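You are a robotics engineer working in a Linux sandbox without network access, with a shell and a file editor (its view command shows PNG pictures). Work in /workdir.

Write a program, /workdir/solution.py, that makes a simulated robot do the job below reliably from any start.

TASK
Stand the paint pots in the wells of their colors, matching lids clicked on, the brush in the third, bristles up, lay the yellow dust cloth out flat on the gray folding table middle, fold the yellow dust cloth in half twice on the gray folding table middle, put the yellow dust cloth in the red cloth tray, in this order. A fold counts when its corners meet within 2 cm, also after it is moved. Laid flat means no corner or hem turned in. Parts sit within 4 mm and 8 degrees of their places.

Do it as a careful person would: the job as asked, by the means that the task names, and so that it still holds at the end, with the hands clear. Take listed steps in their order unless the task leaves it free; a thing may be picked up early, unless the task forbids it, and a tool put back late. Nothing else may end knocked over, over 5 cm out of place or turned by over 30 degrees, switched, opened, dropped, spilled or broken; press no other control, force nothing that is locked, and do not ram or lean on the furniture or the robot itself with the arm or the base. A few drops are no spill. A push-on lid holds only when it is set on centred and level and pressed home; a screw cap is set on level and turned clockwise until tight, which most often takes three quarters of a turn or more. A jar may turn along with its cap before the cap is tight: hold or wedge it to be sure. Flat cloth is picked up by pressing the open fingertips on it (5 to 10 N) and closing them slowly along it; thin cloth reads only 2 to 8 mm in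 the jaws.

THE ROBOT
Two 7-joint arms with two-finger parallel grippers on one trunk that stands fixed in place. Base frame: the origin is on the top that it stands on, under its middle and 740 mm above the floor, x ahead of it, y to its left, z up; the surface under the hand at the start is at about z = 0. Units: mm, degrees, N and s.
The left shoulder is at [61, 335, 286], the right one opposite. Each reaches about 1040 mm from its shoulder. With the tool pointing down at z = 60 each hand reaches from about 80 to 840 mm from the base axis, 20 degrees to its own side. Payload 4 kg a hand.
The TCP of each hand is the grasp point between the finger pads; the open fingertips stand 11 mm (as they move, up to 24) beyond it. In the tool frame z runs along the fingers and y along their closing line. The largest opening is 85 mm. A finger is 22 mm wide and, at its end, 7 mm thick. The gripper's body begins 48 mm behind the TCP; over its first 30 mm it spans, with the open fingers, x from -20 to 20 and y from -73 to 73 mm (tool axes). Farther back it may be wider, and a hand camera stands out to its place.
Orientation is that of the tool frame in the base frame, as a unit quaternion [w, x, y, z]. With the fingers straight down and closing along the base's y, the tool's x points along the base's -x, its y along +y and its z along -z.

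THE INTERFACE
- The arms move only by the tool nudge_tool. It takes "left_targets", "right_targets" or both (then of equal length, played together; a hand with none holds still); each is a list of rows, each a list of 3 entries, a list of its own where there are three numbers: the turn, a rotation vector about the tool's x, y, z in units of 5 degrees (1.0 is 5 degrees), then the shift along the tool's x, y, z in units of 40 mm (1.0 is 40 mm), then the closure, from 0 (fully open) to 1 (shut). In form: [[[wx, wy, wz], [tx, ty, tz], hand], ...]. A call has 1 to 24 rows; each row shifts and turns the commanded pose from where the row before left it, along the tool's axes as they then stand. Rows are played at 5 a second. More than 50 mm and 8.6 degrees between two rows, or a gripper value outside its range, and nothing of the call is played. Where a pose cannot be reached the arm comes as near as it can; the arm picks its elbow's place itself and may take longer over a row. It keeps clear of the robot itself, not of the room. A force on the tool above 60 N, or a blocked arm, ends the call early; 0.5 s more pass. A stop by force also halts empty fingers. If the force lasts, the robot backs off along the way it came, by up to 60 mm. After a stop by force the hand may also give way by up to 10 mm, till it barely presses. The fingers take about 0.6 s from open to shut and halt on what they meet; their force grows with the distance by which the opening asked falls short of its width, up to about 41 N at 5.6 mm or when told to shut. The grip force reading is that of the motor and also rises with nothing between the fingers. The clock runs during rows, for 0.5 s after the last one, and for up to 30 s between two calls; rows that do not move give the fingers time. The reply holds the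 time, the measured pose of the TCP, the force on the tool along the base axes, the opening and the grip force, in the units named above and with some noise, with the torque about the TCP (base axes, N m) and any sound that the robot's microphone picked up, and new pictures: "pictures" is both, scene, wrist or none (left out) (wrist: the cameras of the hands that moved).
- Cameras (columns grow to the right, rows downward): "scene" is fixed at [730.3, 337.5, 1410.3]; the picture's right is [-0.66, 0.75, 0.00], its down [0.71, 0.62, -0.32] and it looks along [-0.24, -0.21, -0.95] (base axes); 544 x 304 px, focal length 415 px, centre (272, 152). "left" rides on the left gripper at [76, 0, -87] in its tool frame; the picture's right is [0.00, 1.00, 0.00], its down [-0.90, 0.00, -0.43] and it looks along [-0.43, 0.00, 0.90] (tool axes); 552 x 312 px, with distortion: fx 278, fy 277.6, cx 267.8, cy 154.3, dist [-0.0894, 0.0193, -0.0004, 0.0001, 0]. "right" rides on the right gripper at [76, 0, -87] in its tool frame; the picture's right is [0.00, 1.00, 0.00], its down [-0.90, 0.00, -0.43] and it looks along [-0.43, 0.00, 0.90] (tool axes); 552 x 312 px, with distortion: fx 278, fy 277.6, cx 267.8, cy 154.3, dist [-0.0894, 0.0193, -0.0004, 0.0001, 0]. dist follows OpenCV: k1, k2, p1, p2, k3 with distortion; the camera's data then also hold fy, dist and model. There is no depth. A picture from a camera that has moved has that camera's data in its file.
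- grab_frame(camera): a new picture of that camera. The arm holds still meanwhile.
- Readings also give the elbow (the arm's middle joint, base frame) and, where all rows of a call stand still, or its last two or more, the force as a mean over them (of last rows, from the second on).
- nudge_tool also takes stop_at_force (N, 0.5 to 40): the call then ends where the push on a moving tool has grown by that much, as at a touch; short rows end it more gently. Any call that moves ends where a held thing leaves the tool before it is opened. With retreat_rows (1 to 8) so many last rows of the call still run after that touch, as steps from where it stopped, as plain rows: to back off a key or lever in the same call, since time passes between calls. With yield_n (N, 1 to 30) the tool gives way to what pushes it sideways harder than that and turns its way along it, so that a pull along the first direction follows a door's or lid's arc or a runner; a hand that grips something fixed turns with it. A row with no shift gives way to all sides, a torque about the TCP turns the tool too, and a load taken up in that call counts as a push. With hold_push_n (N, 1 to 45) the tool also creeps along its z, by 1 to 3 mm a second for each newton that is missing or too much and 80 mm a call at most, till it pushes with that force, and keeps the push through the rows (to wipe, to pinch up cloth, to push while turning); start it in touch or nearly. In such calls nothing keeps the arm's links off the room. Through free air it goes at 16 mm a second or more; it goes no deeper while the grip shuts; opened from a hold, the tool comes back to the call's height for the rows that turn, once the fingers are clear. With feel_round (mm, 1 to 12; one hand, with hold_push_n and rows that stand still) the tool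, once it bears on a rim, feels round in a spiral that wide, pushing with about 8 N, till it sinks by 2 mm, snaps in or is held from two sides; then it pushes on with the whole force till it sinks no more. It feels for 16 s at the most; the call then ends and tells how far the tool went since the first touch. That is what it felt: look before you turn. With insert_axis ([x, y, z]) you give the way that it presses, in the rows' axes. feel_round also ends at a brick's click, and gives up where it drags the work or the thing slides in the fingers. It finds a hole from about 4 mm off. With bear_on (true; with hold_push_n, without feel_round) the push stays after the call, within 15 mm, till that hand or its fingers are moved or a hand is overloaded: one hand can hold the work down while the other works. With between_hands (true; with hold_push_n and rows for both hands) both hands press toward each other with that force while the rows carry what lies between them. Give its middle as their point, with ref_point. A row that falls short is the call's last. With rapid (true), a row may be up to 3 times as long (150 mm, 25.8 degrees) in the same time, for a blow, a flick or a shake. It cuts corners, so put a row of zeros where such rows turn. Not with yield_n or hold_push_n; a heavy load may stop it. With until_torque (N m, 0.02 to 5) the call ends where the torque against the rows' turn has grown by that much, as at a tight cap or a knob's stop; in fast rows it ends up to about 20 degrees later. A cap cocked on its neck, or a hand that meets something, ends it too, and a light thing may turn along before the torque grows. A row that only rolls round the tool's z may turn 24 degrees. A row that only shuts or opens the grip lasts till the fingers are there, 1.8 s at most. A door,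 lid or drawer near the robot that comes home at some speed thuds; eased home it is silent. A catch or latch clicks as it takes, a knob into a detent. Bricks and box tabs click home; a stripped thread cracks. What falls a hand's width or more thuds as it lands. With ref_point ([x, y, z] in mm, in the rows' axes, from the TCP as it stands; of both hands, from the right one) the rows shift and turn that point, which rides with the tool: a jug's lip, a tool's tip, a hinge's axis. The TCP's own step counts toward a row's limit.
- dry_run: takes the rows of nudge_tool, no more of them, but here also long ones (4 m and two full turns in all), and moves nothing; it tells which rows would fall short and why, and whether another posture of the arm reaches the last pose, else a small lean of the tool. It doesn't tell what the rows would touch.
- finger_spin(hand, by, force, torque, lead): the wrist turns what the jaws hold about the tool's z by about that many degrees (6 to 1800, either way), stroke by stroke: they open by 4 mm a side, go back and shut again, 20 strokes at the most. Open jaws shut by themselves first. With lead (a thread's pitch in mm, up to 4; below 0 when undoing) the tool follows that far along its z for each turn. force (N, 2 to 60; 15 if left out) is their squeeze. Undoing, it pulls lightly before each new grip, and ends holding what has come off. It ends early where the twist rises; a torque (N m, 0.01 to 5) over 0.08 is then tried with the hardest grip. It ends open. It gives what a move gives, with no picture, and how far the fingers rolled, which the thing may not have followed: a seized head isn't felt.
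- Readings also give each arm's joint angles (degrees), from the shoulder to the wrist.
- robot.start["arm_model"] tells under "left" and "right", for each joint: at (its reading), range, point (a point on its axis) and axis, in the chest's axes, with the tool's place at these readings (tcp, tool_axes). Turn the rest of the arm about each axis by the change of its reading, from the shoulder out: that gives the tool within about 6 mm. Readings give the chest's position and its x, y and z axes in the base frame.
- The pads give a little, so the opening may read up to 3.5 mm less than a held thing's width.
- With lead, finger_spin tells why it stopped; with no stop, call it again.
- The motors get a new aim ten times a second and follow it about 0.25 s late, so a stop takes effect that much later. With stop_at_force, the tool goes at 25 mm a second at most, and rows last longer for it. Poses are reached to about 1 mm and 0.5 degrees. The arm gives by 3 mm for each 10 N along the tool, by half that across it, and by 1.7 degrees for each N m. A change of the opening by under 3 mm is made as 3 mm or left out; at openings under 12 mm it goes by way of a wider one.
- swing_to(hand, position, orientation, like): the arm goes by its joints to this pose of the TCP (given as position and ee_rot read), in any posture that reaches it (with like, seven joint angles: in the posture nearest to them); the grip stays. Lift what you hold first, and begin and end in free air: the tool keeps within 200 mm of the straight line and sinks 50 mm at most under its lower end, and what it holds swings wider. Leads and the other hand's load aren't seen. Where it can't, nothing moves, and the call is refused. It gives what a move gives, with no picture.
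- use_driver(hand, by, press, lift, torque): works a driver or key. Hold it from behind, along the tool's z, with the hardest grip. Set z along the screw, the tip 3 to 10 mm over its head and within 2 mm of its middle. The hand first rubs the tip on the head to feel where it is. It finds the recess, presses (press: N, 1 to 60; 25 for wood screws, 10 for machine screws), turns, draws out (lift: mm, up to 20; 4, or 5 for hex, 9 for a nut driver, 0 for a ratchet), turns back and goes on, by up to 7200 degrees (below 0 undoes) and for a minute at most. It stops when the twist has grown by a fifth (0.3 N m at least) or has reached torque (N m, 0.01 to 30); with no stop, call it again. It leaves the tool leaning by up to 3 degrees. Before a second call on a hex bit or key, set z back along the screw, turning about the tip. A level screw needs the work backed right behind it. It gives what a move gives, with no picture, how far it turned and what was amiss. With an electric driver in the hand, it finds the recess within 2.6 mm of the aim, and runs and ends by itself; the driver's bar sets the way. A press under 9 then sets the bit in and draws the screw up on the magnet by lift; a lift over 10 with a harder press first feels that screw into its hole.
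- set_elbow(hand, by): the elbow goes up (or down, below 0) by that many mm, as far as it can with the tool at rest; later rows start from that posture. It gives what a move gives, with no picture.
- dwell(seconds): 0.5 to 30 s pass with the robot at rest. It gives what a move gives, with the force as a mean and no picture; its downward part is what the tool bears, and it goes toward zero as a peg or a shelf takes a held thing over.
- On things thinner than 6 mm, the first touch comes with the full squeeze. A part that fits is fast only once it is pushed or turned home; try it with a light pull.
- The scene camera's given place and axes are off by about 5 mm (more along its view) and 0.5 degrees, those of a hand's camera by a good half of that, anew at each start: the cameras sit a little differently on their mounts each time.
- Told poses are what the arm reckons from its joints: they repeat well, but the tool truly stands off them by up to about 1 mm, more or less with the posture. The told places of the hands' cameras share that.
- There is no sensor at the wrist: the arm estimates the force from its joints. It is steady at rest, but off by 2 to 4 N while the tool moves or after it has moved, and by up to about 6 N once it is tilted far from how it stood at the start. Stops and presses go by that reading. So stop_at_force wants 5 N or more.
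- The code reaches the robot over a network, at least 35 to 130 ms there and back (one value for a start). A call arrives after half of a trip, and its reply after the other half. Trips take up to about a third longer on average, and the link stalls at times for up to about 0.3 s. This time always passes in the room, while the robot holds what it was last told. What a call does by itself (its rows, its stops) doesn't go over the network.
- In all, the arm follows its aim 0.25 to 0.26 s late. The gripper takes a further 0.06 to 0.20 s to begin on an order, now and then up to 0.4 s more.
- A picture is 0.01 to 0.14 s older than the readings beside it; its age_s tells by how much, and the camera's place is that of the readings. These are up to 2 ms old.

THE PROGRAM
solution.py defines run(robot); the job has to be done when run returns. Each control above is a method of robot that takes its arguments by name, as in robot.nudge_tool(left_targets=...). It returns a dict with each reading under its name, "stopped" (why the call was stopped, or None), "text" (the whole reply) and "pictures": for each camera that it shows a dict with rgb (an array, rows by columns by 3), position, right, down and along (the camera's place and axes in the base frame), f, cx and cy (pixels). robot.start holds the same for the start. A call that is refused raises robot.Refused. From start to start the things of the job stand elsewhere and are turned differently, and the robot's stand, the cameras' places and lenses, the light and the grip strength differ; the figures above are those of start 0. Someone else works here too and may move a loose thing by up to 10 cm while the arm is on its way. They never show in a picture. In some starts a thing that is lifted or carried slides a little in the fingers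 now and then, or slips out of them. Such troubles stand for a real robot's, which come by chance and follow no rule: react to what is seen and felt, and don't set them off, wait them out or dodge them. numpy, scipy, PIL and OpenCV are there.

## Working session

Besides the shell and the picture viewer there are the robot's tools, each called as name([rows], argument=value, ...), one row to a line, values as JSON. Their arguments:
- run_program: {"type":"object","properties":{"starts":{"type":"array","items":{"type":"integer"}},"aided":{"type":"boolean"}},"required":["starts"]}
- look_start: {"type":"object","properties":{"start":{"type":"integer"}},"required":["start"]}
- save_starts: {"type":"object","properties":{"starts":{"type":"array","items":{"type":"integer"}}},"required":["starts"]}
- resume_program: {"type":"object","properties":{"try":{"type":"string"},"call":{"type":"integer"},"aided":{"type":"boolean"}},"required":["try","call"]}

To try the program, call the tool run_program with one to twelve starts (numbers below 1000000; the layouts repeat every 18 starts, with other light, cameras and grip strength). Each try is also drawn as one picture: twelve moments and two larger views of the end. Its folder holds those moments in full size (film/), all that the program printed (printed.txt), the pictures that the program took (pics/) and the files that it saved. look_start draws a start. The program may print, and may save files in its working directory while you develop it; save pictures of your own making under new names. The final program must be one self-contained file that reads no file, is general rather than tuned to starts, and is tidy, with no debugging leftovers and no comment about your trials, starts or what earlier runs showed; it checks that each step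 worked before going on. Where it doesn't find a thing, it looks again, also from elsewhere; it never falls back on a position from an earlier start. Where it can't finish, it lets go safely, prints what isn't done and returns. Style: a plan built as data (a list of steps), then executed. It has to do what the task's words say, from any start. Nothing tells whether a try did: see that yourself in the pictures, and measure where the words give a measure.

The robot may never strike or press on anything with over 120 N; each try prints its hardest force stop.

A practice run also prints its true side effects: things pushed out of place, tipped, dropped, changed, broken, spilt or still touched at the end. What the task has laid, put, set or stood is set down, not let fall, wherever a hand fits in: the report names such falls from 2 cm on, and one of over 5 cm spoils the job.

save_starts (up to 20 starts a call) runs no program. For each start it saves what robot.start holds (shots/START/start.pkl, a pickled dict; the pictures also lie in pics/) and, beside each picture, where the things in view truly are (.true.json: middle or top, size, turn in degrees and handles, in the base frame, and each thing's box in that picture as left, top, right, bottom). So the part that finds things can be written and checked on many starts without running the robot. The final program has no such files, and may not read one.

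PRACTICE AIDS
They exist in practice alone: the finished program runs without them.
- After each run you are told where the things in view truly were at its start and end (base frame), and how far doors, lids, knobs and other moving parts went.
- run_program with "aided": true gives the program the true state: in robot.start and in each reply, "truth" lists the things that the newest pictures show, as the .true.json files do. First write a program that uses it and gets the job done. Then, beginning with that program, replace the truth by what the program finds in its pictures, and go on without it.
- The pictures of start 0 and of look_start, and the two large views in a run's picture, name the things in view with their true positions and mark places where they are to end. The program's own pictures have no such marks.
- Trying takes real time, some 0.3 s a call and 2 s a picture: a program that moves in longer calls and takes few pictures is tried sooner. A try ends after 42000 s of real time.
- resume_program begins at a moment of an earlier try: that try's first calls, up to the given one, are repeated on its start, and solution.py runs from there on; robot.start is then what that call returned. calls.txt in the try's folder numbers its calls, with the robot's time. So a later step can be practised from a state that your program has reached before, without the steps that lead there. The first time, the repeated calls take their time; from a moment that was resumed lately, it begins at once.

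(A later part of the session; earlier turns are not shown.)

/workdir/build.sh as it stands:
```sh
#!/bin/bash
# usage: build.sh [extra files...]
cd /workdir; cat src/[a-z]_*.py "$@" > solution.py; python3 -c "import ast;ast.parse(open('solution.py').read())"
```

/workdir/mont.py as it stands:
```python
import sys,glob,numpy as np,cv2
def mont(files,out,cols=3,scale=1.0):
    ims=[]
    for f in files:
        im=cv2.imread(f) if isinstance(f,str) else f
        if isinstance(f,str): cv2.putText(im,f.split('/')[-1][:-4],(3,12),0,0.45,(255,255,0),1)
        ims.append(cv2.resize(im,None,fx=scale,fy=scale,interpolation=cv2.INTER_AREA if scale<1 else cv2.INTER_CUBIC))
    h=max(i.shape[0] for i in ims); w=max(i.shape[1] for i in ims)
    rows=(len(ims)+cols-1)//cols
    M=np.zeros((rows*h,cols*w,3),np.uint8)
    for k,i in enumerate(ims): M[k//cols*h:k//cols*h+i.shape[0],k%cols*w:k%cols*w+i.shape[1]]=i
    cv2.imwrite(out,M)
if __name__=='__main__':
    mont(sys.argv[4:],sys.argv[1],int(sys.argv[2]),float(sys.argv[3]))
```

```bash
cd /workdir && cat src/a_core.py; cat t_q3.py; cat t_fake.py; cat /tmp/t_dev.py
```

```text
import contextlib
import dataclasses
import functools
import itertools
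import math
import re

import cv2
import numpy as np
from scipy import ndimage, optimize
from scipy.spatial.transform import Rotation

FULL_OPEN = 85.0
CAMERA_TILT = 25.5
CAMERA_PLACE = np.array([76.0, 0.0, -87.0])
WRIST_TO_TCP = 309.5
GIVE = 0.3                      # mm that the arm gives along the tool for each newton
JOINT_GIVE = np.array([0.07, 0.075, 0.06, 0.05, 0, 0, 0])       # degrees that each joint gives for each N m


class Trouble(Exception):
    """A step cannot go on as planned."""


# ---------------------------------------------------------------- geometry
# A hand's pose is seven numbers: x, y, z of the TCP, the heading of the tool's x (the camera's side),
# the lean of the fingers toward the base's x and y, in degrees, and the opening.

def unit(v):
    v = np.asarray(v, float)
    return v / max(np.linalg.norm(v), 1e-9)


def apart(a, b):
    return float(np.linalg.norm(np.asarray(a)[:2] - np.asarray(b)[:2]))


def heading(degrees):
    return np.array([math.cos(math.radians(degrees)), math.sin(math.radians(degrees))])


def bearing(v):
    return math.degrees(math.atan2(v[1], v[0]))


def wrap(degrees, period=360.0):
    return (degrees + period / 2) % period - period / 2


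def across(v):
    return np.array([-v[1], v[0]])


def spun(v, degrees):
    """Vectors in the plane, turned anticlockwise."""
    c, s = heading(degrees)
    return np.asarray(v, float) @ np.array([[c, s], [-s, c]])


def pose(xy, z, yaw, lean=(0.0, 0.0), opening=FULL_OPEN):
    return np.array([xy[0], xy[1], z, yaw, lean[0], lean[1], opening], float)


def axes_of(p):
    """The tool's axes, as columns, for one pose or an array of poses."""
    flat = np.radians(np.reshape(p, (-1, 7))[:, 3:6])
    zero = np.zeros(len(flat))
    c, s = np.cos(flat[:, 0]), np.sin(flat[:, 0])
    upright = np.stack([c, s, zero, s, -c, zero, zero, zero, zero - 1], 1).reshape(-1, 3, 3)
    lean = Rotation.from_rotvec(np.c_[flat[:, 2], -flat[:, 1], zero]).as_matrix()
    return (lean @ upright).reshape(np.shape(p)[:-1] + (3, 3))


def pose_of(position, axes, near_yaw, opening):
    z = axes[:, 2]
    lean = unit(z[:2]) * math.degrees(math.acos(np.clip(-z[2], -1, 1)))
    upright = Rotation.from_rotvec([-lean[1], lean[0], 0.0], degrees=True).as_matrix() @ axes
    return pose(position, position[2], near_yaw + wrap(bearing(upright[:, 0]) - near_yaw), lean, opening)


def moved(p, dxy=(0.0, 0.0), dz=0.0, opening=None):
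    p = p + np.array([dxy[0], dxy[1], dz, 0, 0, 0, 0.0])
    if opening is not None:
        p[6] = opening
    return p


def tip_reach(opening):
    """How far the fingertips stand beyond the TCP at this opening."""
    return 24.0 - 0.935 * (56.94 - np.sqrt(57.15 ** 2 - (opening / 2 - 4.9) ** 2))


def tip_pose(xy, z, yaw, lean=(0.0, 0.0), opening=0.0):
    """The pose that puts the middle between the fingertips at this place."""
    return by_tips(pose(xy, z, yaw, lean, opening))


def by_tips(poses):
    """Poses given by the place of the fingertips, as poses of the TCP."""
    poses = np.array(poses)
    poses[..., :3] -= axes_of(poses)[..., 2] * tip_reach(poses[..., 6, None])
    return poses


def tip_of(p):
    return p[:3] + axes_of(p)[:, 2] * tip_reach(p[6])


def view_pose(xy, height, yaw, tilt=CAMERA_TILT, opening=FULL_OPEN):
    """The pose whose camera looks at this place from this height: straight down at the full tilt."""
    p = pose(np.asarray(xy)[:2] + heading(yaw) * height * math.tan(math.radians(CAMERA_TILT - tilt)),
             height, yaw, heading(yaw) * tilt, opening)
    p[:3] -= axes_of(p) @ CAMERA_PLACE
    return p


def rows_between(a, b, step=45.0, angle=8.0):
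    d = b - a
    tilt, lean = math.hypot(d[4], d[5]), max(math.hypot(a[4], a[5]), math.hypot(b[4], b[5]))
    return max(np.linalg.norm(d[:3]) / step, math.hypot(abs(d[3]) + tilt * lean / 120, tilt) / angle)


# ---------------------------------------------------------------- the arms

class Kinematics:
    """An arm's joints, worked for many postures at once."""

    def __init__(self, model, chest, chest_axes, sign):
        frame = np.array(chest_axes, float).T
        self.sign = sign
        self.rest = np.radians(model["at"])
        self.limits = np.array(model["range"], float)
        self.points = np.array(model["point"]) @ frame.T + chest
        self.axes = np.array([unit(a) for a in model["axis"]]) @ frame.T
        self.skews = np.array([np.cross(np.eye(3), a) for a in self.axes])
        self.tcp = frame @ model["tcp"] + chest
        self.tool = Rotation.from_matrix(frame @ np.array(model["tool_axes"]).T).as_matrix()
        self.foot, self.shoulder = self.points[0], self.points[1]
        self.upper = np.linalg.norm(self.points[3] - self.points[1])
        self.fore = np.linalg.norm(self.points[5] - self.points[3])

    def forward(self, q):
        """For each posture: the TCP, the tool's axes, and each joint's point and axis."""
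        rot, shift = np.tile(np.eye(3), (len(q), 1, 1)), np.zeros((len(q), 3))
        points, axes = np.empty((len(q), 7, 3)), np.empty((len(q), 7, 3))
        for i, skew in enumerate(self.skews):
            points[:, i], axes[:, i] = rot @ self.points[i] + shift, rot @ self.axes[i]
            angle = (q[:, i] - self.rest[i])[:, None, None]
            rot = rot @ (np.eye(3) + np.sin(angle) * skew + (1 - np.cos(angle)) * (skew @ skew))
            shift = points[:, i] - rot @ self.points[i]
        return rot @ self.tcp + shift, rot @ self.tool, points, axes

    def follow(self, q, poses, rounds=3):
        """The postures that the least joint motion reaches, their joints' points, and the misses in mm."""
        goal, q = axes_of(poses), q.copy()
        for left in range(rounds, -1, -1):
            tcp, tool, points, axes = self.forward(q)
            twist = np.cross(tool, goal, axis=1).sum(2) / 2
            miss = np.c_[poses[:, :3] - tcp, 200 * twist]
            size = np.linalg.norm(miss, axis=1)
            if not left or size.max() < 1:
                return q, points, size
            jac = np.concatenate([np.cross(axes, tcp[:, None] - points), 200 * axes], 2)
            miss *= np.minimum(1, 120 / np.maximum(size, 1e-6))[:, None]
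            q += (jac @ np.linalg.solve(jac.transpose(0, 2, 1) @ jac + 60 * np.eye(6), miss[..., None]))[..., 0]

    def upright(self, poses):
        """The postures with the elbow up that reach these poses."""
        z = axes_of(poses)[:, :, 2]
        arm = poses[:, :3] - WRIST_TO_TCP * z - self.shoulder
        span = np.clip(np.linalg.norm(arm, axis=1), abs(self.upper - self.fore) + 1, self.upper + self.fore - 1)
        azimuth = np.arctan2(arm[:, 1], arm[:, 0])
        lift = np.arctan2(np.hypot(arm[:, 0], arm[:, 1]), arm[:, 2]) - np.arccos(
            (self.upper ** 2 + span ** 2 - self.fore ** 2) / (2 * self.upper * span))
        bend = np.arccos((span ** 2 - self.upper ** 2 - self.fore ** 2) / (2 * self.upper * self.fore))
        pitch = np.arctan2(z[:, 0] * np.cos(azimuth) + z[:, 1] * np.sin(azimuth), z[:, 2]) % (2 * np.pi)
        roll = -self.sign * (np.radians(poses[:, 3]) - azimuth)
        q = np.c_[-self.sign * azimuth, lift, 0 * lift, bend, 0 * lift, pitch - lift - bend, roll]
        return self.follow(q, poses, 12)[0]


def swivel(points):
    """How far the elbow has swung out of the upright plane through the shoulder and the wrist, in degrees."""
    upper, reach = points[..., 3, :] - points[..., 1, :], points[..., 5, :] - points[..., 1, :]
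    side = np.cross([0, 0, 1.0], reach)
    over = np.cross(reach, side) / np.linalg.norm(reach, axis=-1, keepdims=True)
    return abs(np.degrees(np.arctan2((upper * side).sum(-1), (upper * over).sum(-1))))


class Hand:
    """One arm: its model, its newest readings and the pose that it was last told."""

    def __init__(self, side, start):
        self.side = side
        self.sign = 1 if side == "left" else -1
        self.model = Kinematics(start["arm_model"][side], np.array(start["chest position"]), start["chest axes"],
                                self.sign)
        self.read(start)
        self.aim = moved(self.pose, opening=FULL_OPEN)

    def read(self, reply):
        def get(name):
            return np.array(reply[f"{self.side}_{name}"], float)

        w, x, y, z = get("ee_rot")
        self.joints = np.radians(get("joint angles"))
        self.swivel = float(swivel(self.model.forward(self.joints[None])[2])[0])
        self.force = get("wrist_force")
        self.opening = float(get("gripper_width"))
        rolled = self.joints.copy()
        rolled[[4, 6]] = 0
        axes = self.model.forward(rolled[None])[3][0]
        yaw = wrap(bearing(axes[5]) - 90) - self.sign * math.degrees(
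            self.joints[6] + self.joints[4] * math.cos(self.joints[5]))
        self.pose = pose_of(get("position"), Rotation.from_quat([x, y, z, w]).as_matrix(), yaw, self.opening)

    @property
    def twisted(self):
        """Whether the shoulder or the wrist has turned over, so that it bends the other way than in the upright posture."""
        upright = self.model.upright(self.pose[None])[0]
        return bool(np.any((np.degrees(upright[[1, 5]]) > 8) & (np.degrees(self.joints[[1, 5]]) < -8)))

    def braced(self, force):
        """The aim that keeps the hand in its place, and level, while the arm gives under this push from below."""
        _, _, points, axes = self.model.forward(self.joints[None])
        levers = np.cross(axes[0], tip_of(self.pose) - points[0])
        turns = JOINT_GIVE * levers[:, 2] * force / 1000
        shift, tilt = np.radians(turns) @ levers, turns @ axes[0]
        return self.aim - (shift[0], shift[1], 0, 0, -tilt[1], tilt[0], 0)

    def outward(self, xy):
        """The heading from the shoulder to this place: the middle of the wrist's range there."""
        return bearing(np.asarray(xy)[:2] - self.model.shoulder[:2])

    def yaws(self, xy, yaw, period=180.0):
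        """The headings, whole periods from this one, that lie in the wrist's range at this place."""
        middle = self.outward(xy)
        first = middle + wrap(yaw - middle, period)
        count = int(180 / period) + 1
        return [first + k * period for k in range(-count, count + 1) if abs(first + k * period - middle) < 165]


class Path:
    """Rows for one hand or both, gathered before they are played."""

    def __init__(self, *hands):
        self.hands = hands
        self.rows = {hand: [hand.aim] for hand in hands}

    def ends(self):
        return [self.rows[hand][-1] for hand in self.hands]

    def to(self, *goals, speed=220.0, rows=1):
        """Straight on to one pose for each hand, at most at this speed in mm/s."""
        count = max([rows] + [math.ceil(rows_between(a, b, speed / 5) - 1e-6) for a, b in zip(self.ends(), goals)])
        for hand, start, goal in zip(self.hands, self.ends(), goals):
            self.rows[hand] += [start + (goal - start) * i / count for i in range(1, count + 1)]
        return self

    def through(self, keys, speed=220.0):
        """On through a list of poses for each hand, without halting at them."""
        keys = np.array([np.vstack([start, way]) for start, way in zip(self.ends(), keys)])
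        legs = [max(rows_between(a, b, speed / 5) for a, b in zip(keys[:, i], keys[:, i + 1])) + 1e-6
                for i in range(keys.shape[1] - 1)]
        marks = np.r_[0, np.cumsum(legs)]
        times = np.linspace(0, marks[-1], math.ceil(marks[-1]) + 1)[1:]
        for hand, way in zip(self.hands, keys):
            self.rows[hand] += list(np.array([np.interp(times, marks, column) for column in way.T]).T)
        return self

    def up(self, dz, **how):
        return self.to(*[moved(p, dz=dz) for p in self.ends()], **how)

    def grip(self, opening, rows=1):
        return self.to(*[moved(p, opening=opening) for p in self.ends()], rows=rows)

    def wait(self, rows):
        return self.to(*self.ends(), rows=rows)
import pickle,sys
from lib import *
items=sorted(pickle.load(open('quarters.pk','rb')),key=lambda t:t[0])
for sp,name,tray,sh in items:
    v=seen(sh); C=np.array(sh['truth']['yellow dust cloth']['own_corners'])
    z=Sheet(v,C.mean(0)[:2],z=7 if tray else 3); q=z.quad(); k=np.argmin(np.linalg.norm(q-C.mean(0)[:2],axis=1))
    out=[]
    for sig in (1.3,1.8):
      slopes=100*np.hypot(*np.gradient(cv2.GaussianBlur(z.shade,(0,0),sig)))
      for m,R in ((11,60),(14,60),(14,45)):
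        region=z.inside(m)&(np.linalg.norm(z.grid-q[k],axis=2)<R)
        out.append(np.percentile(slopes[region],98))
    a,b=apart(q[k],q[k-1]),apart(q[k],q[(k+1)%4]); a2,b2=apart(q[(k+1)%4],q[(k+2)%4]),apart(q[k-1],q[(k+2)%4])
    if a>b: a,b,a2,b2=b,a,b2,a2
    w,c=z.strays()
    print(f"{name+('T' if tray else ''):9s} {sp:2d} r",' '.join(f'{x:.1f}' for x in out),f'| short {a:.0f} {a2:.0f} long {b:.0f} {b2:.0f} w {w:.1f} stack {c[k]:.1f} other {np.delete(c,k).max():.1f}', 'PASS' if z.fits(QUARTER,*((12,12,8,16) if tray else (10,8,6,9.5))) else '')
import sys,os,time,pickle
os.environ['OMP_NUM_THREADS']='1'
import lib,numpy as np,cv2
from fake import Fake
src=open('solution.py').read()
HV={}
for L,items in pickle.load(open('heaps.pk','rb')).items():
    v=lib.View.__new__(lib.View); v.__dict__=items[0][1]; HV[L]=v
for n in map(int,sys.argv[1:]):
    M={}; exec(src,M); globals().update({k:v for k,v in M.items() if k in 'Body Scene ClothWork ClothHandler rectangle spun Trouble table_top Sheet Corner bearing unit tip_of apart'.split()})
    r=Fake(n,M); b=Body(r); sc=Scene(b); T=r.T; hc=np.array(T['pot holder']['centre'][:2]); sc.middle=hc-(400,34); b.table=table_top(sc.middle[1]+450)
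    sc.holder.xy=hc; sc.tray.xy=np.array(T['red cloth tray']['centre'][:2]); sc.tray.yaw=T['red cloth tray']['yaw']; sc.tray.find=lambda *a:True
    for p in sc.parts.values(): p.xy=sc.holder.well(p.colour); p.foot=47 if 'lid' in p.name else 5
    st=dict(poly=None,lays=0,t=time.time()); hv=HV.get(n%18); C=np.array(T['yellow dust cloth']['own_corners'])[:,:2]; LAYS=int(os.environ.get('LAYS',1))
    if hv is None: st['poly']=C
    class V:
        def plan(s,z,centre,reach,step):
            if st['poly'] is None: return hv.plan(z,centre,reach,step)
            line=np.arange(-reach,reach+.5); g=np.stack(np.meshgrid(centre[0]+line,centre[1]+line,indexing='ij'),-1); m=np.zeros(g.shape[:2],'u1')
            cv2.fillPoly(m,[np.round(st['poly']-g[0,0])[:,::-1].astype('i4')],1)
            return g,(m[...,None]*np.array([0,.24,-1.3])).astype('f4'),np.ones(m.shape,bool)
    sc.shoot=V
    W=ClothWork(sc); H=W.handler; glide,drag,pinch,tf=H.glide,H.drag,H.pinch,W.tray_flight; out=[]
    def _glide(p):
        glide(p); Q=p.shape; h=p.hold
        if h.body is None: st['poly']=rectangle(Q.mean(0),p.course,h.length+4,h.width+(3 if h.width>200 else 0))
        elif len(h.grips)==2:
            w=272 if h.width<300 else 332; P=rectangle(Q.mean(0),p.course,604-w,w); st['lays']+=1
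            if st['lays']<LAYS or h.span<235: 
                P=np.roll(P,-int(os.environ.get('K',0)),0); P=np.vstack([P[0]+unit(P[3]-P[0])*30,P[0]+unit(P[1]-P[0])*30,P[1:]])
            elif os.environ.get('SLACK'): st['true']=P.copy(); P[:2]+=(P[[3,2]]-P[:2])*[[.05],[.1]]
            st['poly']=P
        else: st['poly']=np.array([(Q[0]+Q[1])/2,Q[0]*.4+Q[3]*.6,(Q[2]+Q[3])/2,Q[1]*.6+Q[2]*.4])
    def _pinch(p,force):
        hold=p.hold; k='fold' if hold.body is None else f'{len(hold.grips)}c s{hold.span:.0f}'
        at=''.join(f' {np.argmin(d)}@{d.min():.0f}' for g in hold.grips for d in [np.linalg.norm(C-g.xy,axis=1)]) if st['poly'] is None else ''
        out.append(f"{k}{at}: {p.cost:.0f} at {p.shape.mean(0).round().astype(int)} c{p.course:.0f} o{H.outside(p.shape):.2f} {time.time()-st['t']:.0f}s"); st['t']=time.time()
        pinch(p,force); return np.array([5.,5.] if force>12 else [2.5]*len(hold.grips))
    W.wings=lambda fl: np.full((2,2,2),100.)
    def _drag(c,g): drag(c,g); st['poly']=g
    def _tf():
        k,o=tf(); st['poly']=rectangle(sc.tray.xy,sc.tray.yaw,168,139); out.append(f'tray:{b.rate({b.left:k[None]})[0]:.0f}'); return k,o
    wb=W.way_back
    def _wb(a,q):
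        t,there,Q=wb(a,q); st['poly']=Q; out.append(f"edge c{a.course:.0f} x{a.far[0]:.0f} d{a.depth:.0f} -> c{there.course:.0f} at {(Q.mean(0)-sc.middle).round()} {b.rate({b.left:np.vstack([t,there.keys()[3:]])[None]})[0]:.0f} {time.time()-st['t']:.0f}s"); return t,there,Q
    W.way_back=_wb
    def spy(o,name,then=None):
        f=getattr(o,name)
        def g(*a):
            t=r.r['clock']; x=f(*a); out.append(f"{name} {x if isinstance(x,bool) else x is not None} {r.r['clock']-t:.0f}s")
            if then and x: then()
            return x
        setattr(o,name,g)
    spy(H,'stretch',lambda:st.update(poly=st.get('true',st['poly']))); spy(H,'stroke'); spy(W,'turn_over')
    H.glide,H.pinch,H.drag,W.tray_flight=_glide,_pinch,_drag,_tf
    sw=r.swing_to
    def _sw(**k):
        f=sys._getframe(2); names=[]; g=f.f_locals.get('goals'); hs=f.f_locals['self'].hands
        while f and len(names)<5: names.append(f.f_code.co_name); f=f.f_back
        out.append('SWING'+(f"\n {k['hand']} {names[2:]} from {[(h.aim[:6].round().astype(int).tolist(),np.degrees(h.joints).round().astype(int).tolist()) for h in hs]} to {[(h.side,p[:6].round().astype(int).tolist()) for h,p in g.items()]}\n" if os.environ.get('V') else '')); return sw(**k)
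    r.swing_to=_sw; pat=H.pat
    def _pat(*a,**k):
        t=r.r['clock']; pat(*a,**k)
        if t==r.r['clock']: out.append('NOPAT')
        elif len(a[0]) not in (10,6,1): out.append('split')
    H.pat=_pat
    try:
        seq=dict(l=(W.lay_flat,),h=(W.lay_flat,W.fold_once,W.lay_flat,W.fold_once),q=(W.lay_flat,W.fold_once,W.fold_again,W.lay_flat),t=(W.lay_flat,W.fold_once,W.fold_again,W.stow,W.lay_flat))
        for f in seq.get(os.environ.get('SEQ'),(W.lay_flat,W.fold_once,W.press_crease,W.fold_again,W.stow)): f()
    except M['Trouble'] as t: out.append(f'TROUBLE {t}')
    print(n,'' if hv else '(true)',sc.middle.astype(int),round(r.r['clock']),'s |',' | '.join(out),flush=True)
import sys,os
sys.path.insert(0,'/workdir')
src=open('/workdir/t_fake.py').read().replace("b=Body(r);","os.chdir('/tmp/fk'); M['CAP']=1e9; M['vary'](int(os.environ.get('V0',0))); b=Body(M['spied'](r));").replace("sc.shoot=V","sc.shoot=lambda *a:(b.robot.grab_frame('left'),V())[1]").replace("src=open('solution.py')","src=open('/workdir/solution.py')")
os.makedirs('/tmp/fk',exist_ok=True)
exec(src)
```

```bash
cd /workdir; cat ev3.sh; cat t_round.py; cat t_lays.py
```

```text
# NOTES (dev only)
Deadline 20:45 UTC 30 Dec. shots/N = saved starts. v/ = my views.
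#!/bin/bash
run=$1; shift
for s in "$@"; do echo "== $s L$((s%18))"; grep -E "^(EV|PRINT|CRASH)" runs/${run}_start$s/log.txt | sed 's/^EV //' | grep -vE "^[0-9]+ (glide|pat|drag) |^stow" | awk '/ pinch /{sub(/ \|.*/,"")} /change_span/{printf "   %s %s", $4, $6; getline; } {print}' | sed -E 's/ open [0-9.]+ top/ t/; s/ cost / $/; s/ span / s/; s/ z \[[-0-9,]*\]//; s/ 0[123]:[0-9]{3}//g; s/ [12][23]:[0-9]{3}//g; s/ +\|/|/; s/ +$//' | cut -c1-150; done
import re,glob,sys,collections,numpy as np
out=collections.defaultdict(list)
for run in sys.argv[1:]:
  for d in sorted(glob.glob(f'runs/{run}_start*')):
    try: L=open(d+'/log.txt').read().split('\n')
    except: continue
    t=0; state=None; line=[]
    for l in L:
        m=re.match(r'\[(\d+\.\d)\]',l)
        if m: t=float(m.group(1))
        if l.startswith('EV') and ' see ' in l and state is None and not line: state=('start',t,0); line.append(f'{t:.0f}')
        if l.startswith('EV') and ' pinch ' in l and state and 'F1' not in l and 'F2' not in l: state=(state[0],state[1],state[2]+1)
        if l.startswith('EV') and 'pinch F1' in l and state:
            out[state[0]].append((t-state[1],state[2],1)); line.append(f'[{state[0]} {t-state[1]:.0f}s {state[2]}]'); state=None
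        if l.startswith('PRINT') or 'ALL DONE' in l:
            why='done' if 'ALL DONE' in l else l.split(': ')[-1][:22]
            if state is None: state=(why,t,0)
            else: line.append('!'+why)
    if state: out[state[0]].append((t-state[1],state[2],0)); line.append(f'[{state[0]} >{t-state[1]:.0f}s {state[2]}]')
    print(run,d.split('start')[1],'L%d'%(int(d.split('start')[1])%18),' '.join(line))
for k,v in out.items():
    v=np.array(v); print(f'{k:24s} n {len(v)} finished {v[:,2].sum():.0f} total/finished {v[:,0].sum()/max(1,v[:,2].sum()):.0f} median {np.median(v[v[:,2]==1,0]) if v[:,2].any() else 0:.0f}')
"""t_lays.py RUN..: all two-hand lays with true corners"""
import sys,re,ast,glob,pickle
import numpy as np
rows=[]
if __name__!="__main__": sys.argv=sys.argv[:2]
for run in sys.argv[1:]:
  for d in sorted(glob.glob(f'runs/{run}_start*')):
    L=open(d+'/log.txt').read().split('\n'); C=None; cur=None; sheet=''
    for i,l in enumerate(L):
        m=re.match(r'SHOT (\d+) (.*) CLOTH (\[\[.*\]\]) open ([\d.]+) top ([\d.]+)',l)
        if m: C=np.array(ast.literal_eval(m[3])); n=int(m[1]); op=float(m[4]); top=float(m[5])
        m=re.match(r'EV (\d+) pinch \[([\d. ]+)\] (\w\w) o(\d+) (\d)@(\d+) (\d)@(\d+) span (\d+) cost (\d+) at \[ *(-?\d+) +(-?\d+)\] c(-?\d+)',l)
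        if m: cur=dict(run=run,s=d.split('start')[1],t=int(m[1]),held=m[2].split(),hands=m[3],o=int(m[4]),k=(int(m[5]),int(m[7])),dist=(int(m[6]),int(m[8])),span=int(m[9]),cost=int(m[10]),at=(int(m[11]),int(m[12])),course=int(m[13]),before=seen,taut=0,left='')
        if cur and 'put_back' in l and l.startswith('EV'): cur=None
        m=re.search(r'taut (\d+)',l)
        if m and cur: cur['taut']=int(m[1])
        if cur and l.startswith('EV left'): cur['left']='LEFT'
        if re.match(r'EV \d+ see',l) and C is not None:
            seen=dict(C=C,n=n,op=op,top=top,sheet=' '.join(l.split('|')[0].split()[3:]))
            if cur: cur['after']=seen; rows.append(cur); cur=None
pickle.dump(rows,open('lays.pk','wb'))
def sides(C,k):
    a,b=k; nb=lambda x,y:(2*x-y)%4; d=lambda i,j:np.linalg.norm((C[i]-C[j])[:2])
    nom=lambda i,j:273 if {i,j} in ({0,1},{2,3}) else 335
    return [int(round(d(i,j)-nom(i,j))) for i,j in ((a,b),(a,nb(a,b)),(b,nb(b,a)),(nb(a,b),nb(b,a)))]
if __name__=='__main__':
  good=[r for r in rows if (r['k'][0]-r['k'][1])%2 and max(r['dist'])<43 and min(r['dist'])>22]
  print(len(rows),len(good))
  for r in sorted(good,key=lambda r:(r['span']>280,r['course'],r['k'])):
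    a=sides(r['after']['C'],r['k']); ok=min(a)>-9
    print(f"{r['run'][1:]}:{r['s']} n{r['after']['n']} {r['hands']} {r['k'][0]}{r['k'][1]} s{r['span']} t{r['taut']} c{r['course']} b{r['before']['op']:.2f} {'OK' if ok else a} z{r['after']['top']:.0f} {r['left']}".replace(', ',','))
```

```bash
cd /workdir && sed -n 150,382p src/b_plan.py
```

```text
                           np.array([8, 8, 8, 2.5, 8, 3, 7]), np.array([40, 30, 60, 14, 50, 15, 35])).sum(1),
            "posture": (np.minimum(joints[:, int(from_here):, 1].min(1), 0) / 16) ** 2 + (self.swivel.max(1) / 40) ** 2,
            "trunk": cost(self.trunk_gap, 8, 35),
            "column": cost(gap_between(*hand_only, balls[:, :, own:], BALL_RADII[own:]), 15, 45),
            "things": 3 * cost(block_gap(*hand_only, blocks[1:]), 1.5, 14),
            "table": cost(block_gap(balls[:, :, palm:own], BALL_RADII[palm:own], blocks[:1]), 6, 20)}
        self.cost = sum(self.parts.values())


class Body:
    """The robot's controls."""

    def __init__(self, robot):
        self.robot = robot
        self.left, self.right = self.hands = [Hand(side, robot.start) for side in ("left", "right")]
        self.reply = robot.start
        self.heard, self.row_reached = "", 0
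        self.table = table_top(1e4)
        self.things = lambda: []

    def blocks(self):
        """The table's top and then all that stands on it."""
        return [self.table] + self.things()

    def other(self, hand):
        return self.right if hand is self.left else self.left

    def take(self, reply):
        self.reply = reply
        self.heard += reply["text"]
        for hand in self.hands:
            hand.read(reply)
        return reply["stopped"]

    @staticmethod
    def row(a, b):
        axes = axes_of(a)
        spin = Rotation.from_matrix(axes.T @ axes_of(b)).as_rotvec(degrees=True) / 5
        return [spin.tolist(), (axes.T @ (b[:3] - a[:3]) / 40).tolist(), float(np.clip(1 - b[6] / FULL_OPEN, 0, 1))]

    def foresee(self, rows):
        """For each hand at each of its rows: how far its elbow will have swung, and the arm's gap to the rest of the robot."""
        trials = [Rehearsal(hand, [poses], [self.table], 1, True) for hand, poses in rows.items()]
        between = gap_between(trials[0].balls, COARSE_RADII, trials[1].balls, COARSE_RADII) if len(trials) == 2 else math.inf
        return (np.array([trial.swivel[0] for trial in trials]),
                np.array([np.minimum(trial.trunk_gap, between + 12)[0, ::4] for trial in trials]))

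    def make_room(self, rows):
        """Raises the elbows if these rows would take an arm too near the rest of the robot; tells whether there is room."""
        if self.foresee(rows)[1].min() >= 14:
            return True
        self.raise_elbows(rows, 9)
        return self.foresee(rows)[1].min() >= 14

    def rows_at_ease(self, path, first):
        """How many rows of a path, from this one on, can be played before an elbow has drifted far, or near the robot."""
        rows = {hand: np.array(path.rows[hand][first:first + 25]) for hand in path.hands}
        if not any(len(poses) > 2 and rows_between(poses.min(0), poses.max(0)) > 1.2 for poses in rows.values()):
            return 24
        swivels, gaps = self.foresee({hand: poses[::2] for hand, poses in rows.items()})
        return min([24, *2 * np.flatnonzero(np.any((swivels > 50) | (swivels > 14) & (gaps < 22), 0)) - 2])

    def play(self, path, **options):
        """Plays a path; tells why it stopped early, or None."""
        first, count = 0, len(path.rows[path.hands[0]]) - 1
        while first < count:
            length = 24 if options else self.rows_at_ease(path, first)
            if length < 3:
                self.raise_elbows(path.hands, 9)
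                length = max(3, self.rows_at_ease(path, first))
            rows = {hand: path.rows[hand][first:first + length + 1] for hand in path.hands}
            targets = {hand.side + "_targets": [self.row(a, b) for a, b in zip(poses, poses[1:])]
                       for hand, poses in rows.items()}
            stopped = self.take(self.robot.nudge_tool(**targets, **options))
            for hand, poses in rows.items():
                hand.aim = poses[-1]
                if stopped or "hold_push_n" in options or rows_between(hand.aim, hand.pose, 1.6, 1.0) > 1:
                    down = axes_of(hand.pose)[:, 2]
                    load = -float(hand.force @ down)
                    hand.aim = moved(hand.pose, opening=hand.aim[6])
                    hand.aim[:3] += down * GIVE * (load if load > 4 and not stopped else 0)
            if stopped:
                row = re.search(r"row (\d+)", stopped)
                self.row_reached = min(count, first + (int(row.group(1)) if row else length))
                return stopped
            first += length
        return None

    def play_out(self, path):
        """Plays a path to its end, also where the cloth leaves a hand on the way; tells whether it did leave."""
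        stopped, left = self.play(path), False
        while stopped:
            if "left the tool" not in stopped:
                raise Trouble(f"the way is barred: {stopped}")
            rest = [path.rows[hand][self.row_reached:] for hand in path.hands]
            path, left = Path(*path.hands).through(rest, 130), True
            stopped = self.play(path)
        return left

    def rate(self, ways):
        """The cost of each way. Both hands go the ways of the same number together; a hand with none rests."""
        trials = [Rehearsal(hand, ways.get(hand, [[self.rest_pose(hand)]]), self.blocks()) for hand in self.hands]
        between = gap_between(trials[0].balls, COARSE_RADII, trials[1].balls, COARSE_RADII)
        return sum(trial.cost + tightest(trial.trunk_gap[:, -4:], 19, 36) for trial in trials) \
            + 2 * tightest(between, 10, 45) + tightest(between[:, -4:], 21, 30)

    def polish(self, ways, stiffness, rounds=5, count=36):
        """Searches at random for leans that make these ways easier; the fingertips keep their places.

        For each key, the stiffness is the cost of ten degrees; the first key keeps its lean. Gives the cost and the ways."""
        random = np.random.default_rng(0)
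        tips = {hand: np.array([np.r_[tip_of(p), p[3:]] for p in way]) for hand, way in ways.items()}
        places = np.linspace(0, 4, len(stiffness))[:, None]
        blend = np.maximum(0, 1 - abs(places - np.arange(1, 5)))
        blend[1:, 0] = np.maximum(blend[1:, 0], places[1:, 0] < 1)
        best, spread = np.zeros((len(ways), 4, 2)), 9.0
        for _ in range(rounds):
            shape = (count,) + best.shape
            draws = best + spread * (random.normal(size=shape) * 0.6 + random.normal(size=(count, 1, 4, 2)) * 0.7) \
                * (random.random((count, 1, 4, 1)) < 0.7)
            draws[0] = best
            offsets = np.zeros((count, len(ways), len(stiffness), 7))
            offsets[..., 4:6] = blend @ draws
            tried = {hand: by_tips(keys + offsets[:, i]) for i, (hand, keys) in enumerate(tips.items())}
            costs = self.rate(tried) + ((offsets / 10) ** 2).sum((1, 3)) @ stiffness
            i = np.argmin(costs)
            best, spread = draws[i], spread * (0.9 if costs[i] > FORBIDDEN else 0.6)
        return float(costs[i]), {hand: keys[i] for hand, keys in tried.items()}

    def swing(self, hand, goal):
        """Goes by the joints to this pose, with the elbow up; tells what hindered it, or None."""
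        if tip_of(hand.aim)[2] < SWING_HEIGHT - 10:
            self.play(Path(hand).up(SWING_HEIGHT - tip_of(hand.aim)[2]))
        x, y, z, w = Rotation.from_matrix(axes_of(goal)).as_quat()
        like = np.degrees(hand.model.upright(goal[None])[0])
        try:
            stopped = self.take(self.robot.swing_to(hand=hand.side, position=goal[:3].tolist(),
                                                    orientation=[w, x, y, z], like=like.tolist()))
        except self.robot.Refused as refusal:
            return str(refusal)
        hand.aim = moved(hand.pose, opening=hand.aim[6])
        return stopped

    def rest_pose(self, hand):
        return pose((410, 450) if hand is self.left else (420, -350), 260, 5, opening=hand.aim[6])

    def routes(self, hand, goal):
        """Ways of five keys from where the hand is to the goal: at once, early or late, over the top or by the side."""
        start, rest = hand.aim, self.rest_pose(hand)
        quarters = [start + (goal - start) * i / 4 for i in range(5)]
        bow = np.outer([0, 0.8, 1, 0.8, 0], np.eye(7)[2] * 90)
        out = np.outer([0, 0.8, 1, 0.8, 0], np.r_[heading(hand.outward(quarters[2])) * 110, np.zeros(5)])
        rest[3] = quarters[2][3]
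        ways = np.array([quarters, quarters + bow, quarters + out, quarters + out + bow,
                         [start, quarters[2], goal, goal, goal], [start, start, start, quarters[2], goal],
                         [start, rest, rest, rest, goal], [start, rest, goal, goal, goal]])
        lengths = [sum(rows_between(a, b) for a, b in zip(way, way[1:])) for way in ways]
        return ways, np.array(lengths) / 25 + [0, 0.1, 0.1, 0.2, 0.3, 0.3, 0.3, 0.3]

    def best_route(self, goals):
        """The best routes of the left and the right hand to their goals, and their cost."""
        routes = [self.routes(hand, goals[hand]) for hand in self.hands]
        trials = [Rehearsal(hand, ways, self.blocks(), from_here=True) for hand, (ways, _) in zip(self.hands, routes)]
        left, right = (trial.cost + extra for trial, (_, extra) in zip(trials, routes))
        gaps = gap_between(trials[0].balls[:, :, None], COARSE_RADII, trials[1].balls.swapaxes(0, 1), COARSE_RADII)
        total = left[:, None] + right + 2 * tightest(gaps, 8, 45, True)
        i, j = np.unravel_index(np.argmin(total), total.shape)
        return (routes[0][0][i], routes[1][0][j]), float(total[i, j])

    def route(self, goals):
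        """The best routes to the goals, and their cost; a hand with no goal gives way if it must."""
        ways, cost = self.best_route({hand: goals.get(hand, hand.aim) for hand in self.hands})
        if len(goals) == 1 and cost > 2:
            aside = self.best_route({hand: goals.get(hand, self.rest_pose(hand)) for hand in self.hands})
            ways, cost = min((ways, cost), (aside[0], aside[1] + 0.5), key=lambda choice: choice[1])
        return ways, cost

    def go(self, ways):
        moving = {hand: way for hand, way in zip(self.hands, ways) if np.ptp(way, axis=0).max() > 1e-6}
        return self.play(Path(*moving).through(moving.values())) if moving else None

    def draw_near(self, goals):
        """Goes a part of the way and sets the elbows right there, since they drift on long ways; tells whether it could."""
        for shares in ((1, 0.7), (0.7, 1), (0.7, 0.7), (1, 0), (0, 1), (0.4, 0.4)):
            ways, cost = self.best_route({hand: hand.aim + (goals.get(hand, hand.aim) - hand.aim) * share
                                          for hand, share in zip(self.hands, shares)})
            if cost < 8:
                stopped = self.go(ways)
                self.raise_elbows(self.hands, 9)
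                return not stopped
        return False

    def travel(self, goals):
        """Takes the hands through free air to these poses."""
        low = [hand for hand in goals if tip_of(hand.aim)[2] < SAFE_HEIGHT - 25
               and np.linalg.norm((hand.aim - goals[hand])[:3]) > 45]
        if low:
            self.play(Path(*low).to(*[moved(hand.aim, dz=SAFE_HEIGHT - tip_of(hand.aim)[2]) for hand in low]))
        self.raise_elbows(goals, 28)
        ways, cost = self.route(goals)
        if cost >= FORBIDDEN and self.draw_near(goals):
            ways, cost = self.route(goals)
        stopped = self.go(ways) if cost < FORBIDDEN else self.swing_round(goals)
        if not stopped and (not self.arrived(goals) or any(hand.twisted for hand in goals)):
            stopped = self.swing_round(goals) or (None if self.arrived(goals) else "an arm fell short")
        if stopped:
            raise Trouble(f"the way is barred: {stopped}")

    def raise_elbows(self, hands, drift):
        """Brings back up the elbows that have swung sideways by more than so many degrees."""
        for hand in hands:
            if hand.swivel > drift:
                with contextlib.suppress(self.robot.Refused):
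                    self.take(self.robot.set_elbow(hand=hand.side, by=150))

    def arrived(self, goals):
        """Whether the hands are at their goals, with the arms at ease."""
        self.raise_elbows(goals, 13)
        return all(rows_between(hand.pose, goal, 12, 5) < 1 and hand.swivel < 40 for hand, goal in goals.items())

    def swing_round(self, goals):
        """Reaches the goals by the joints and by way of the rest poses, where no straight route serves."""
        for hand in sorted(self.hands, key=lambda hand: -hand.sign * hand.aim[1]):
            if rows_between(hand.aim, self.rest_pose(hand)) > 0.5 or hand.swivel > 25 or hand.twisted:
                self.swing(hand, self.rest_pose(hand))
        ways, cost = self.best_route({hand: goals.get(hand, hand.aim) for hand in self.hands})
        if cost < FORBIDDEN:
            return self.go(ways)
        for hand, goal in goals.items():
            stopped = self.swing(hand, moved(goal, dz=max(0.0, SWING_HEIGHT - tip_of(goal)[2])))
            if stopped:
                return stopped
        return self.play(Path(*goals).to(*goals.values()))
```

```bash
cd /workdir && ./build.sh && for s in $(ls -d runs/032_start* | sed 's/.*start//'); do grep -E "^EV" runs/032_start$s/log.txt | grep -B1 -A2 -E " stroke " | sed 's/^EV //' | cut -c1-140 | sed "s/^/$s: /"; done | head -80; cat lib.py; ls *.pk
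```

```text
168: 276 see [335,272,327,264] w3.0 c35.9 | n41 open 0.98 top 9 z [1,1,1,1] 03:330 12:290 01:226 23:273
168: 290 stroke True 1@69 len 82 
168: 305 see [331,270,329,271] w4.0 c32.7 | n43 open 0.98 top 6 z [1,1,1,1] 03:334 12:290 01:232 23:273
168: 328 pinch F1 [2.8 2.5] rl o46  span 241 cost 7 at [250 150] c135 
168: --
168: 352 see [275,256,272,226] w4.3 c6.5 | n45 open 0.73 top 31 z [1,31,4,3] 03:137 12:157 01:264 23:273 02:309 13:301
168: 367 stroke True 1@22 len 28 
168: 380 see [275,254,274,228] w3.0 c7.7 | n46 open 0.74 top 17 z [1,14,4,3] 03:139 12:167 01:274 23:273 02:309 13:318
168: 395 pinch [1.2 0.3] rl o40 1@28 0@26 span 243 cost 9 at [230  90] c-45 | n48 open 0.64 top 31 z [1,15,7,3] 03:106 12:141 01:274 23:274 02:29
169: 552 see [326,266,335,271] w7.0 c15.6 | n57 open 0.99 top 11 z [1,1,2,1] 03:300 12:337 01:272 23:258
169: 586 stroke True 3@34 len 41 
169: 603 see [324,270,335,269] w2.5 c21.4 | n60 open 0.98 top 8 z [1,1,2,3] 03:297 12:339 01:274 23:243
169: 603 stretch False 3@18 0@22 by [17 17] 
import glob,pickle,numpy as np,cv2
from mont import mont
exec(''.join(open(f).read() for f in sorted(glob.glob('/workdir/src/[a-z]_*.py'))))
np.set_printoptions(precision=2,suppress=True,linewidth=200)
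STARTS=(12,28,48,46,84,64,120,138,156,174,192,210)
def shots(run,s): return pickle.load(open(f'/workdir/runs/{run}_start{s}/shots.pkl','rb'))
def gray_of(S):
    sh=S[0]; v=View(sh['pic'],85,np.zeros(6),np.ones(3)); g,_,ok=v.plan(0,(500,340),140,5); return np.median(sample(v.rgb,v.pixels(np.dstack([g,0*g[...,0]])))[ok],0)
def view_of(sh,gray,mount=np.zeros(6)): return View(sh['pic'],sh['opening'][sh['camera']],mount,gray)
def canvas(v,k=2,gain=110): return cv2.resize(np.clip(v.light[...,::-1]*gain,0,255).astype('u1'),None,fx=k,fy=k,interpolation=cv2.INTER_CUBIC)
def dots(im,px,col=(255,0,0),k=2,r=1):
    for p in np.reshape(px,(-1,2)): cv2.circle(im,tuple(np.round(((p+.5)*k-.5)*16).astype(int).tolist()),r*16,col,-1,cv2.LINE_AA,4)
def all_parts(): return [Pot('green paint pot','green'),Pot('cream paint pot','cream'),Lid('green pot lid','green'),Lid('cream pot lid','cream'),Brush('stubby touch-up brush','handle')]
def layout(n):
    import json; T={}
    for f in glob.glob(f'/workdir/shots/{n%18}/**/*.true.json',recursive=True):
        d=json.load(open(f)); d=d if isinstance(d,list) else d.get('things',d)
        for t in d: T[t['name']]=t
    return T
def sheet_img(sh,label='',half=230,res=1.15,C=None,extra=None):
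    c=sh.centre; g=np.arange(-half,half,res); X,Y=np.meshgrid(c[0]-g,c[1]-g,indexing='ij'); v=sh.view
    im=np.clip(sample(v.light,v.pixels(np.dstack([X,Y,0*X+2])))[...,::-1]*140,0,255).astype('u1').copy()
    to=lambda p:(int(round((c[1]-p[1]+half)/res)),int(round((c[0]-p[0]+half)/res)))
    for p in sh.outline[::5]: cv2.circle(im,to(p),0,(0,0,255),-1)
    for k,p in enumerate(C if C is not None else []): cv2.circle(im,to(p),2,(255,0,0),-1); cv2.putText(im,str(k),to(np.array(p[:2])+(-12,0)),0,.4,(255,255,255))
    cv2.putText(im,label,(3,12),0,.45,(255,255,0),1)
    return im,to
def load(run,s):
    out=[]
    with open(f'/workdir/runs/{run}_start{s}/shots.pk','rb') as f:
        while True:
            try: out.append(pickle.load(f))
            except EOFError: break
    for sh in out:
        if sh['gray'] is None and len(out)>1: sh['gray']=out[1]['gray']
    return out
def seen(sh): return View(sh['pic'],sh['opening'][sh['camera']],sh['mount'],sh['gray'])
def starts_of(run): return sorted(int(d.split('start')[1]) for d in glob.glob(f'/workdir/runs/{run}_start*') if d.split('start')[1].isdigit())
data.pk
halves.pk
heaps.pk
lays.pk
quarters.pk
tips.pk
```

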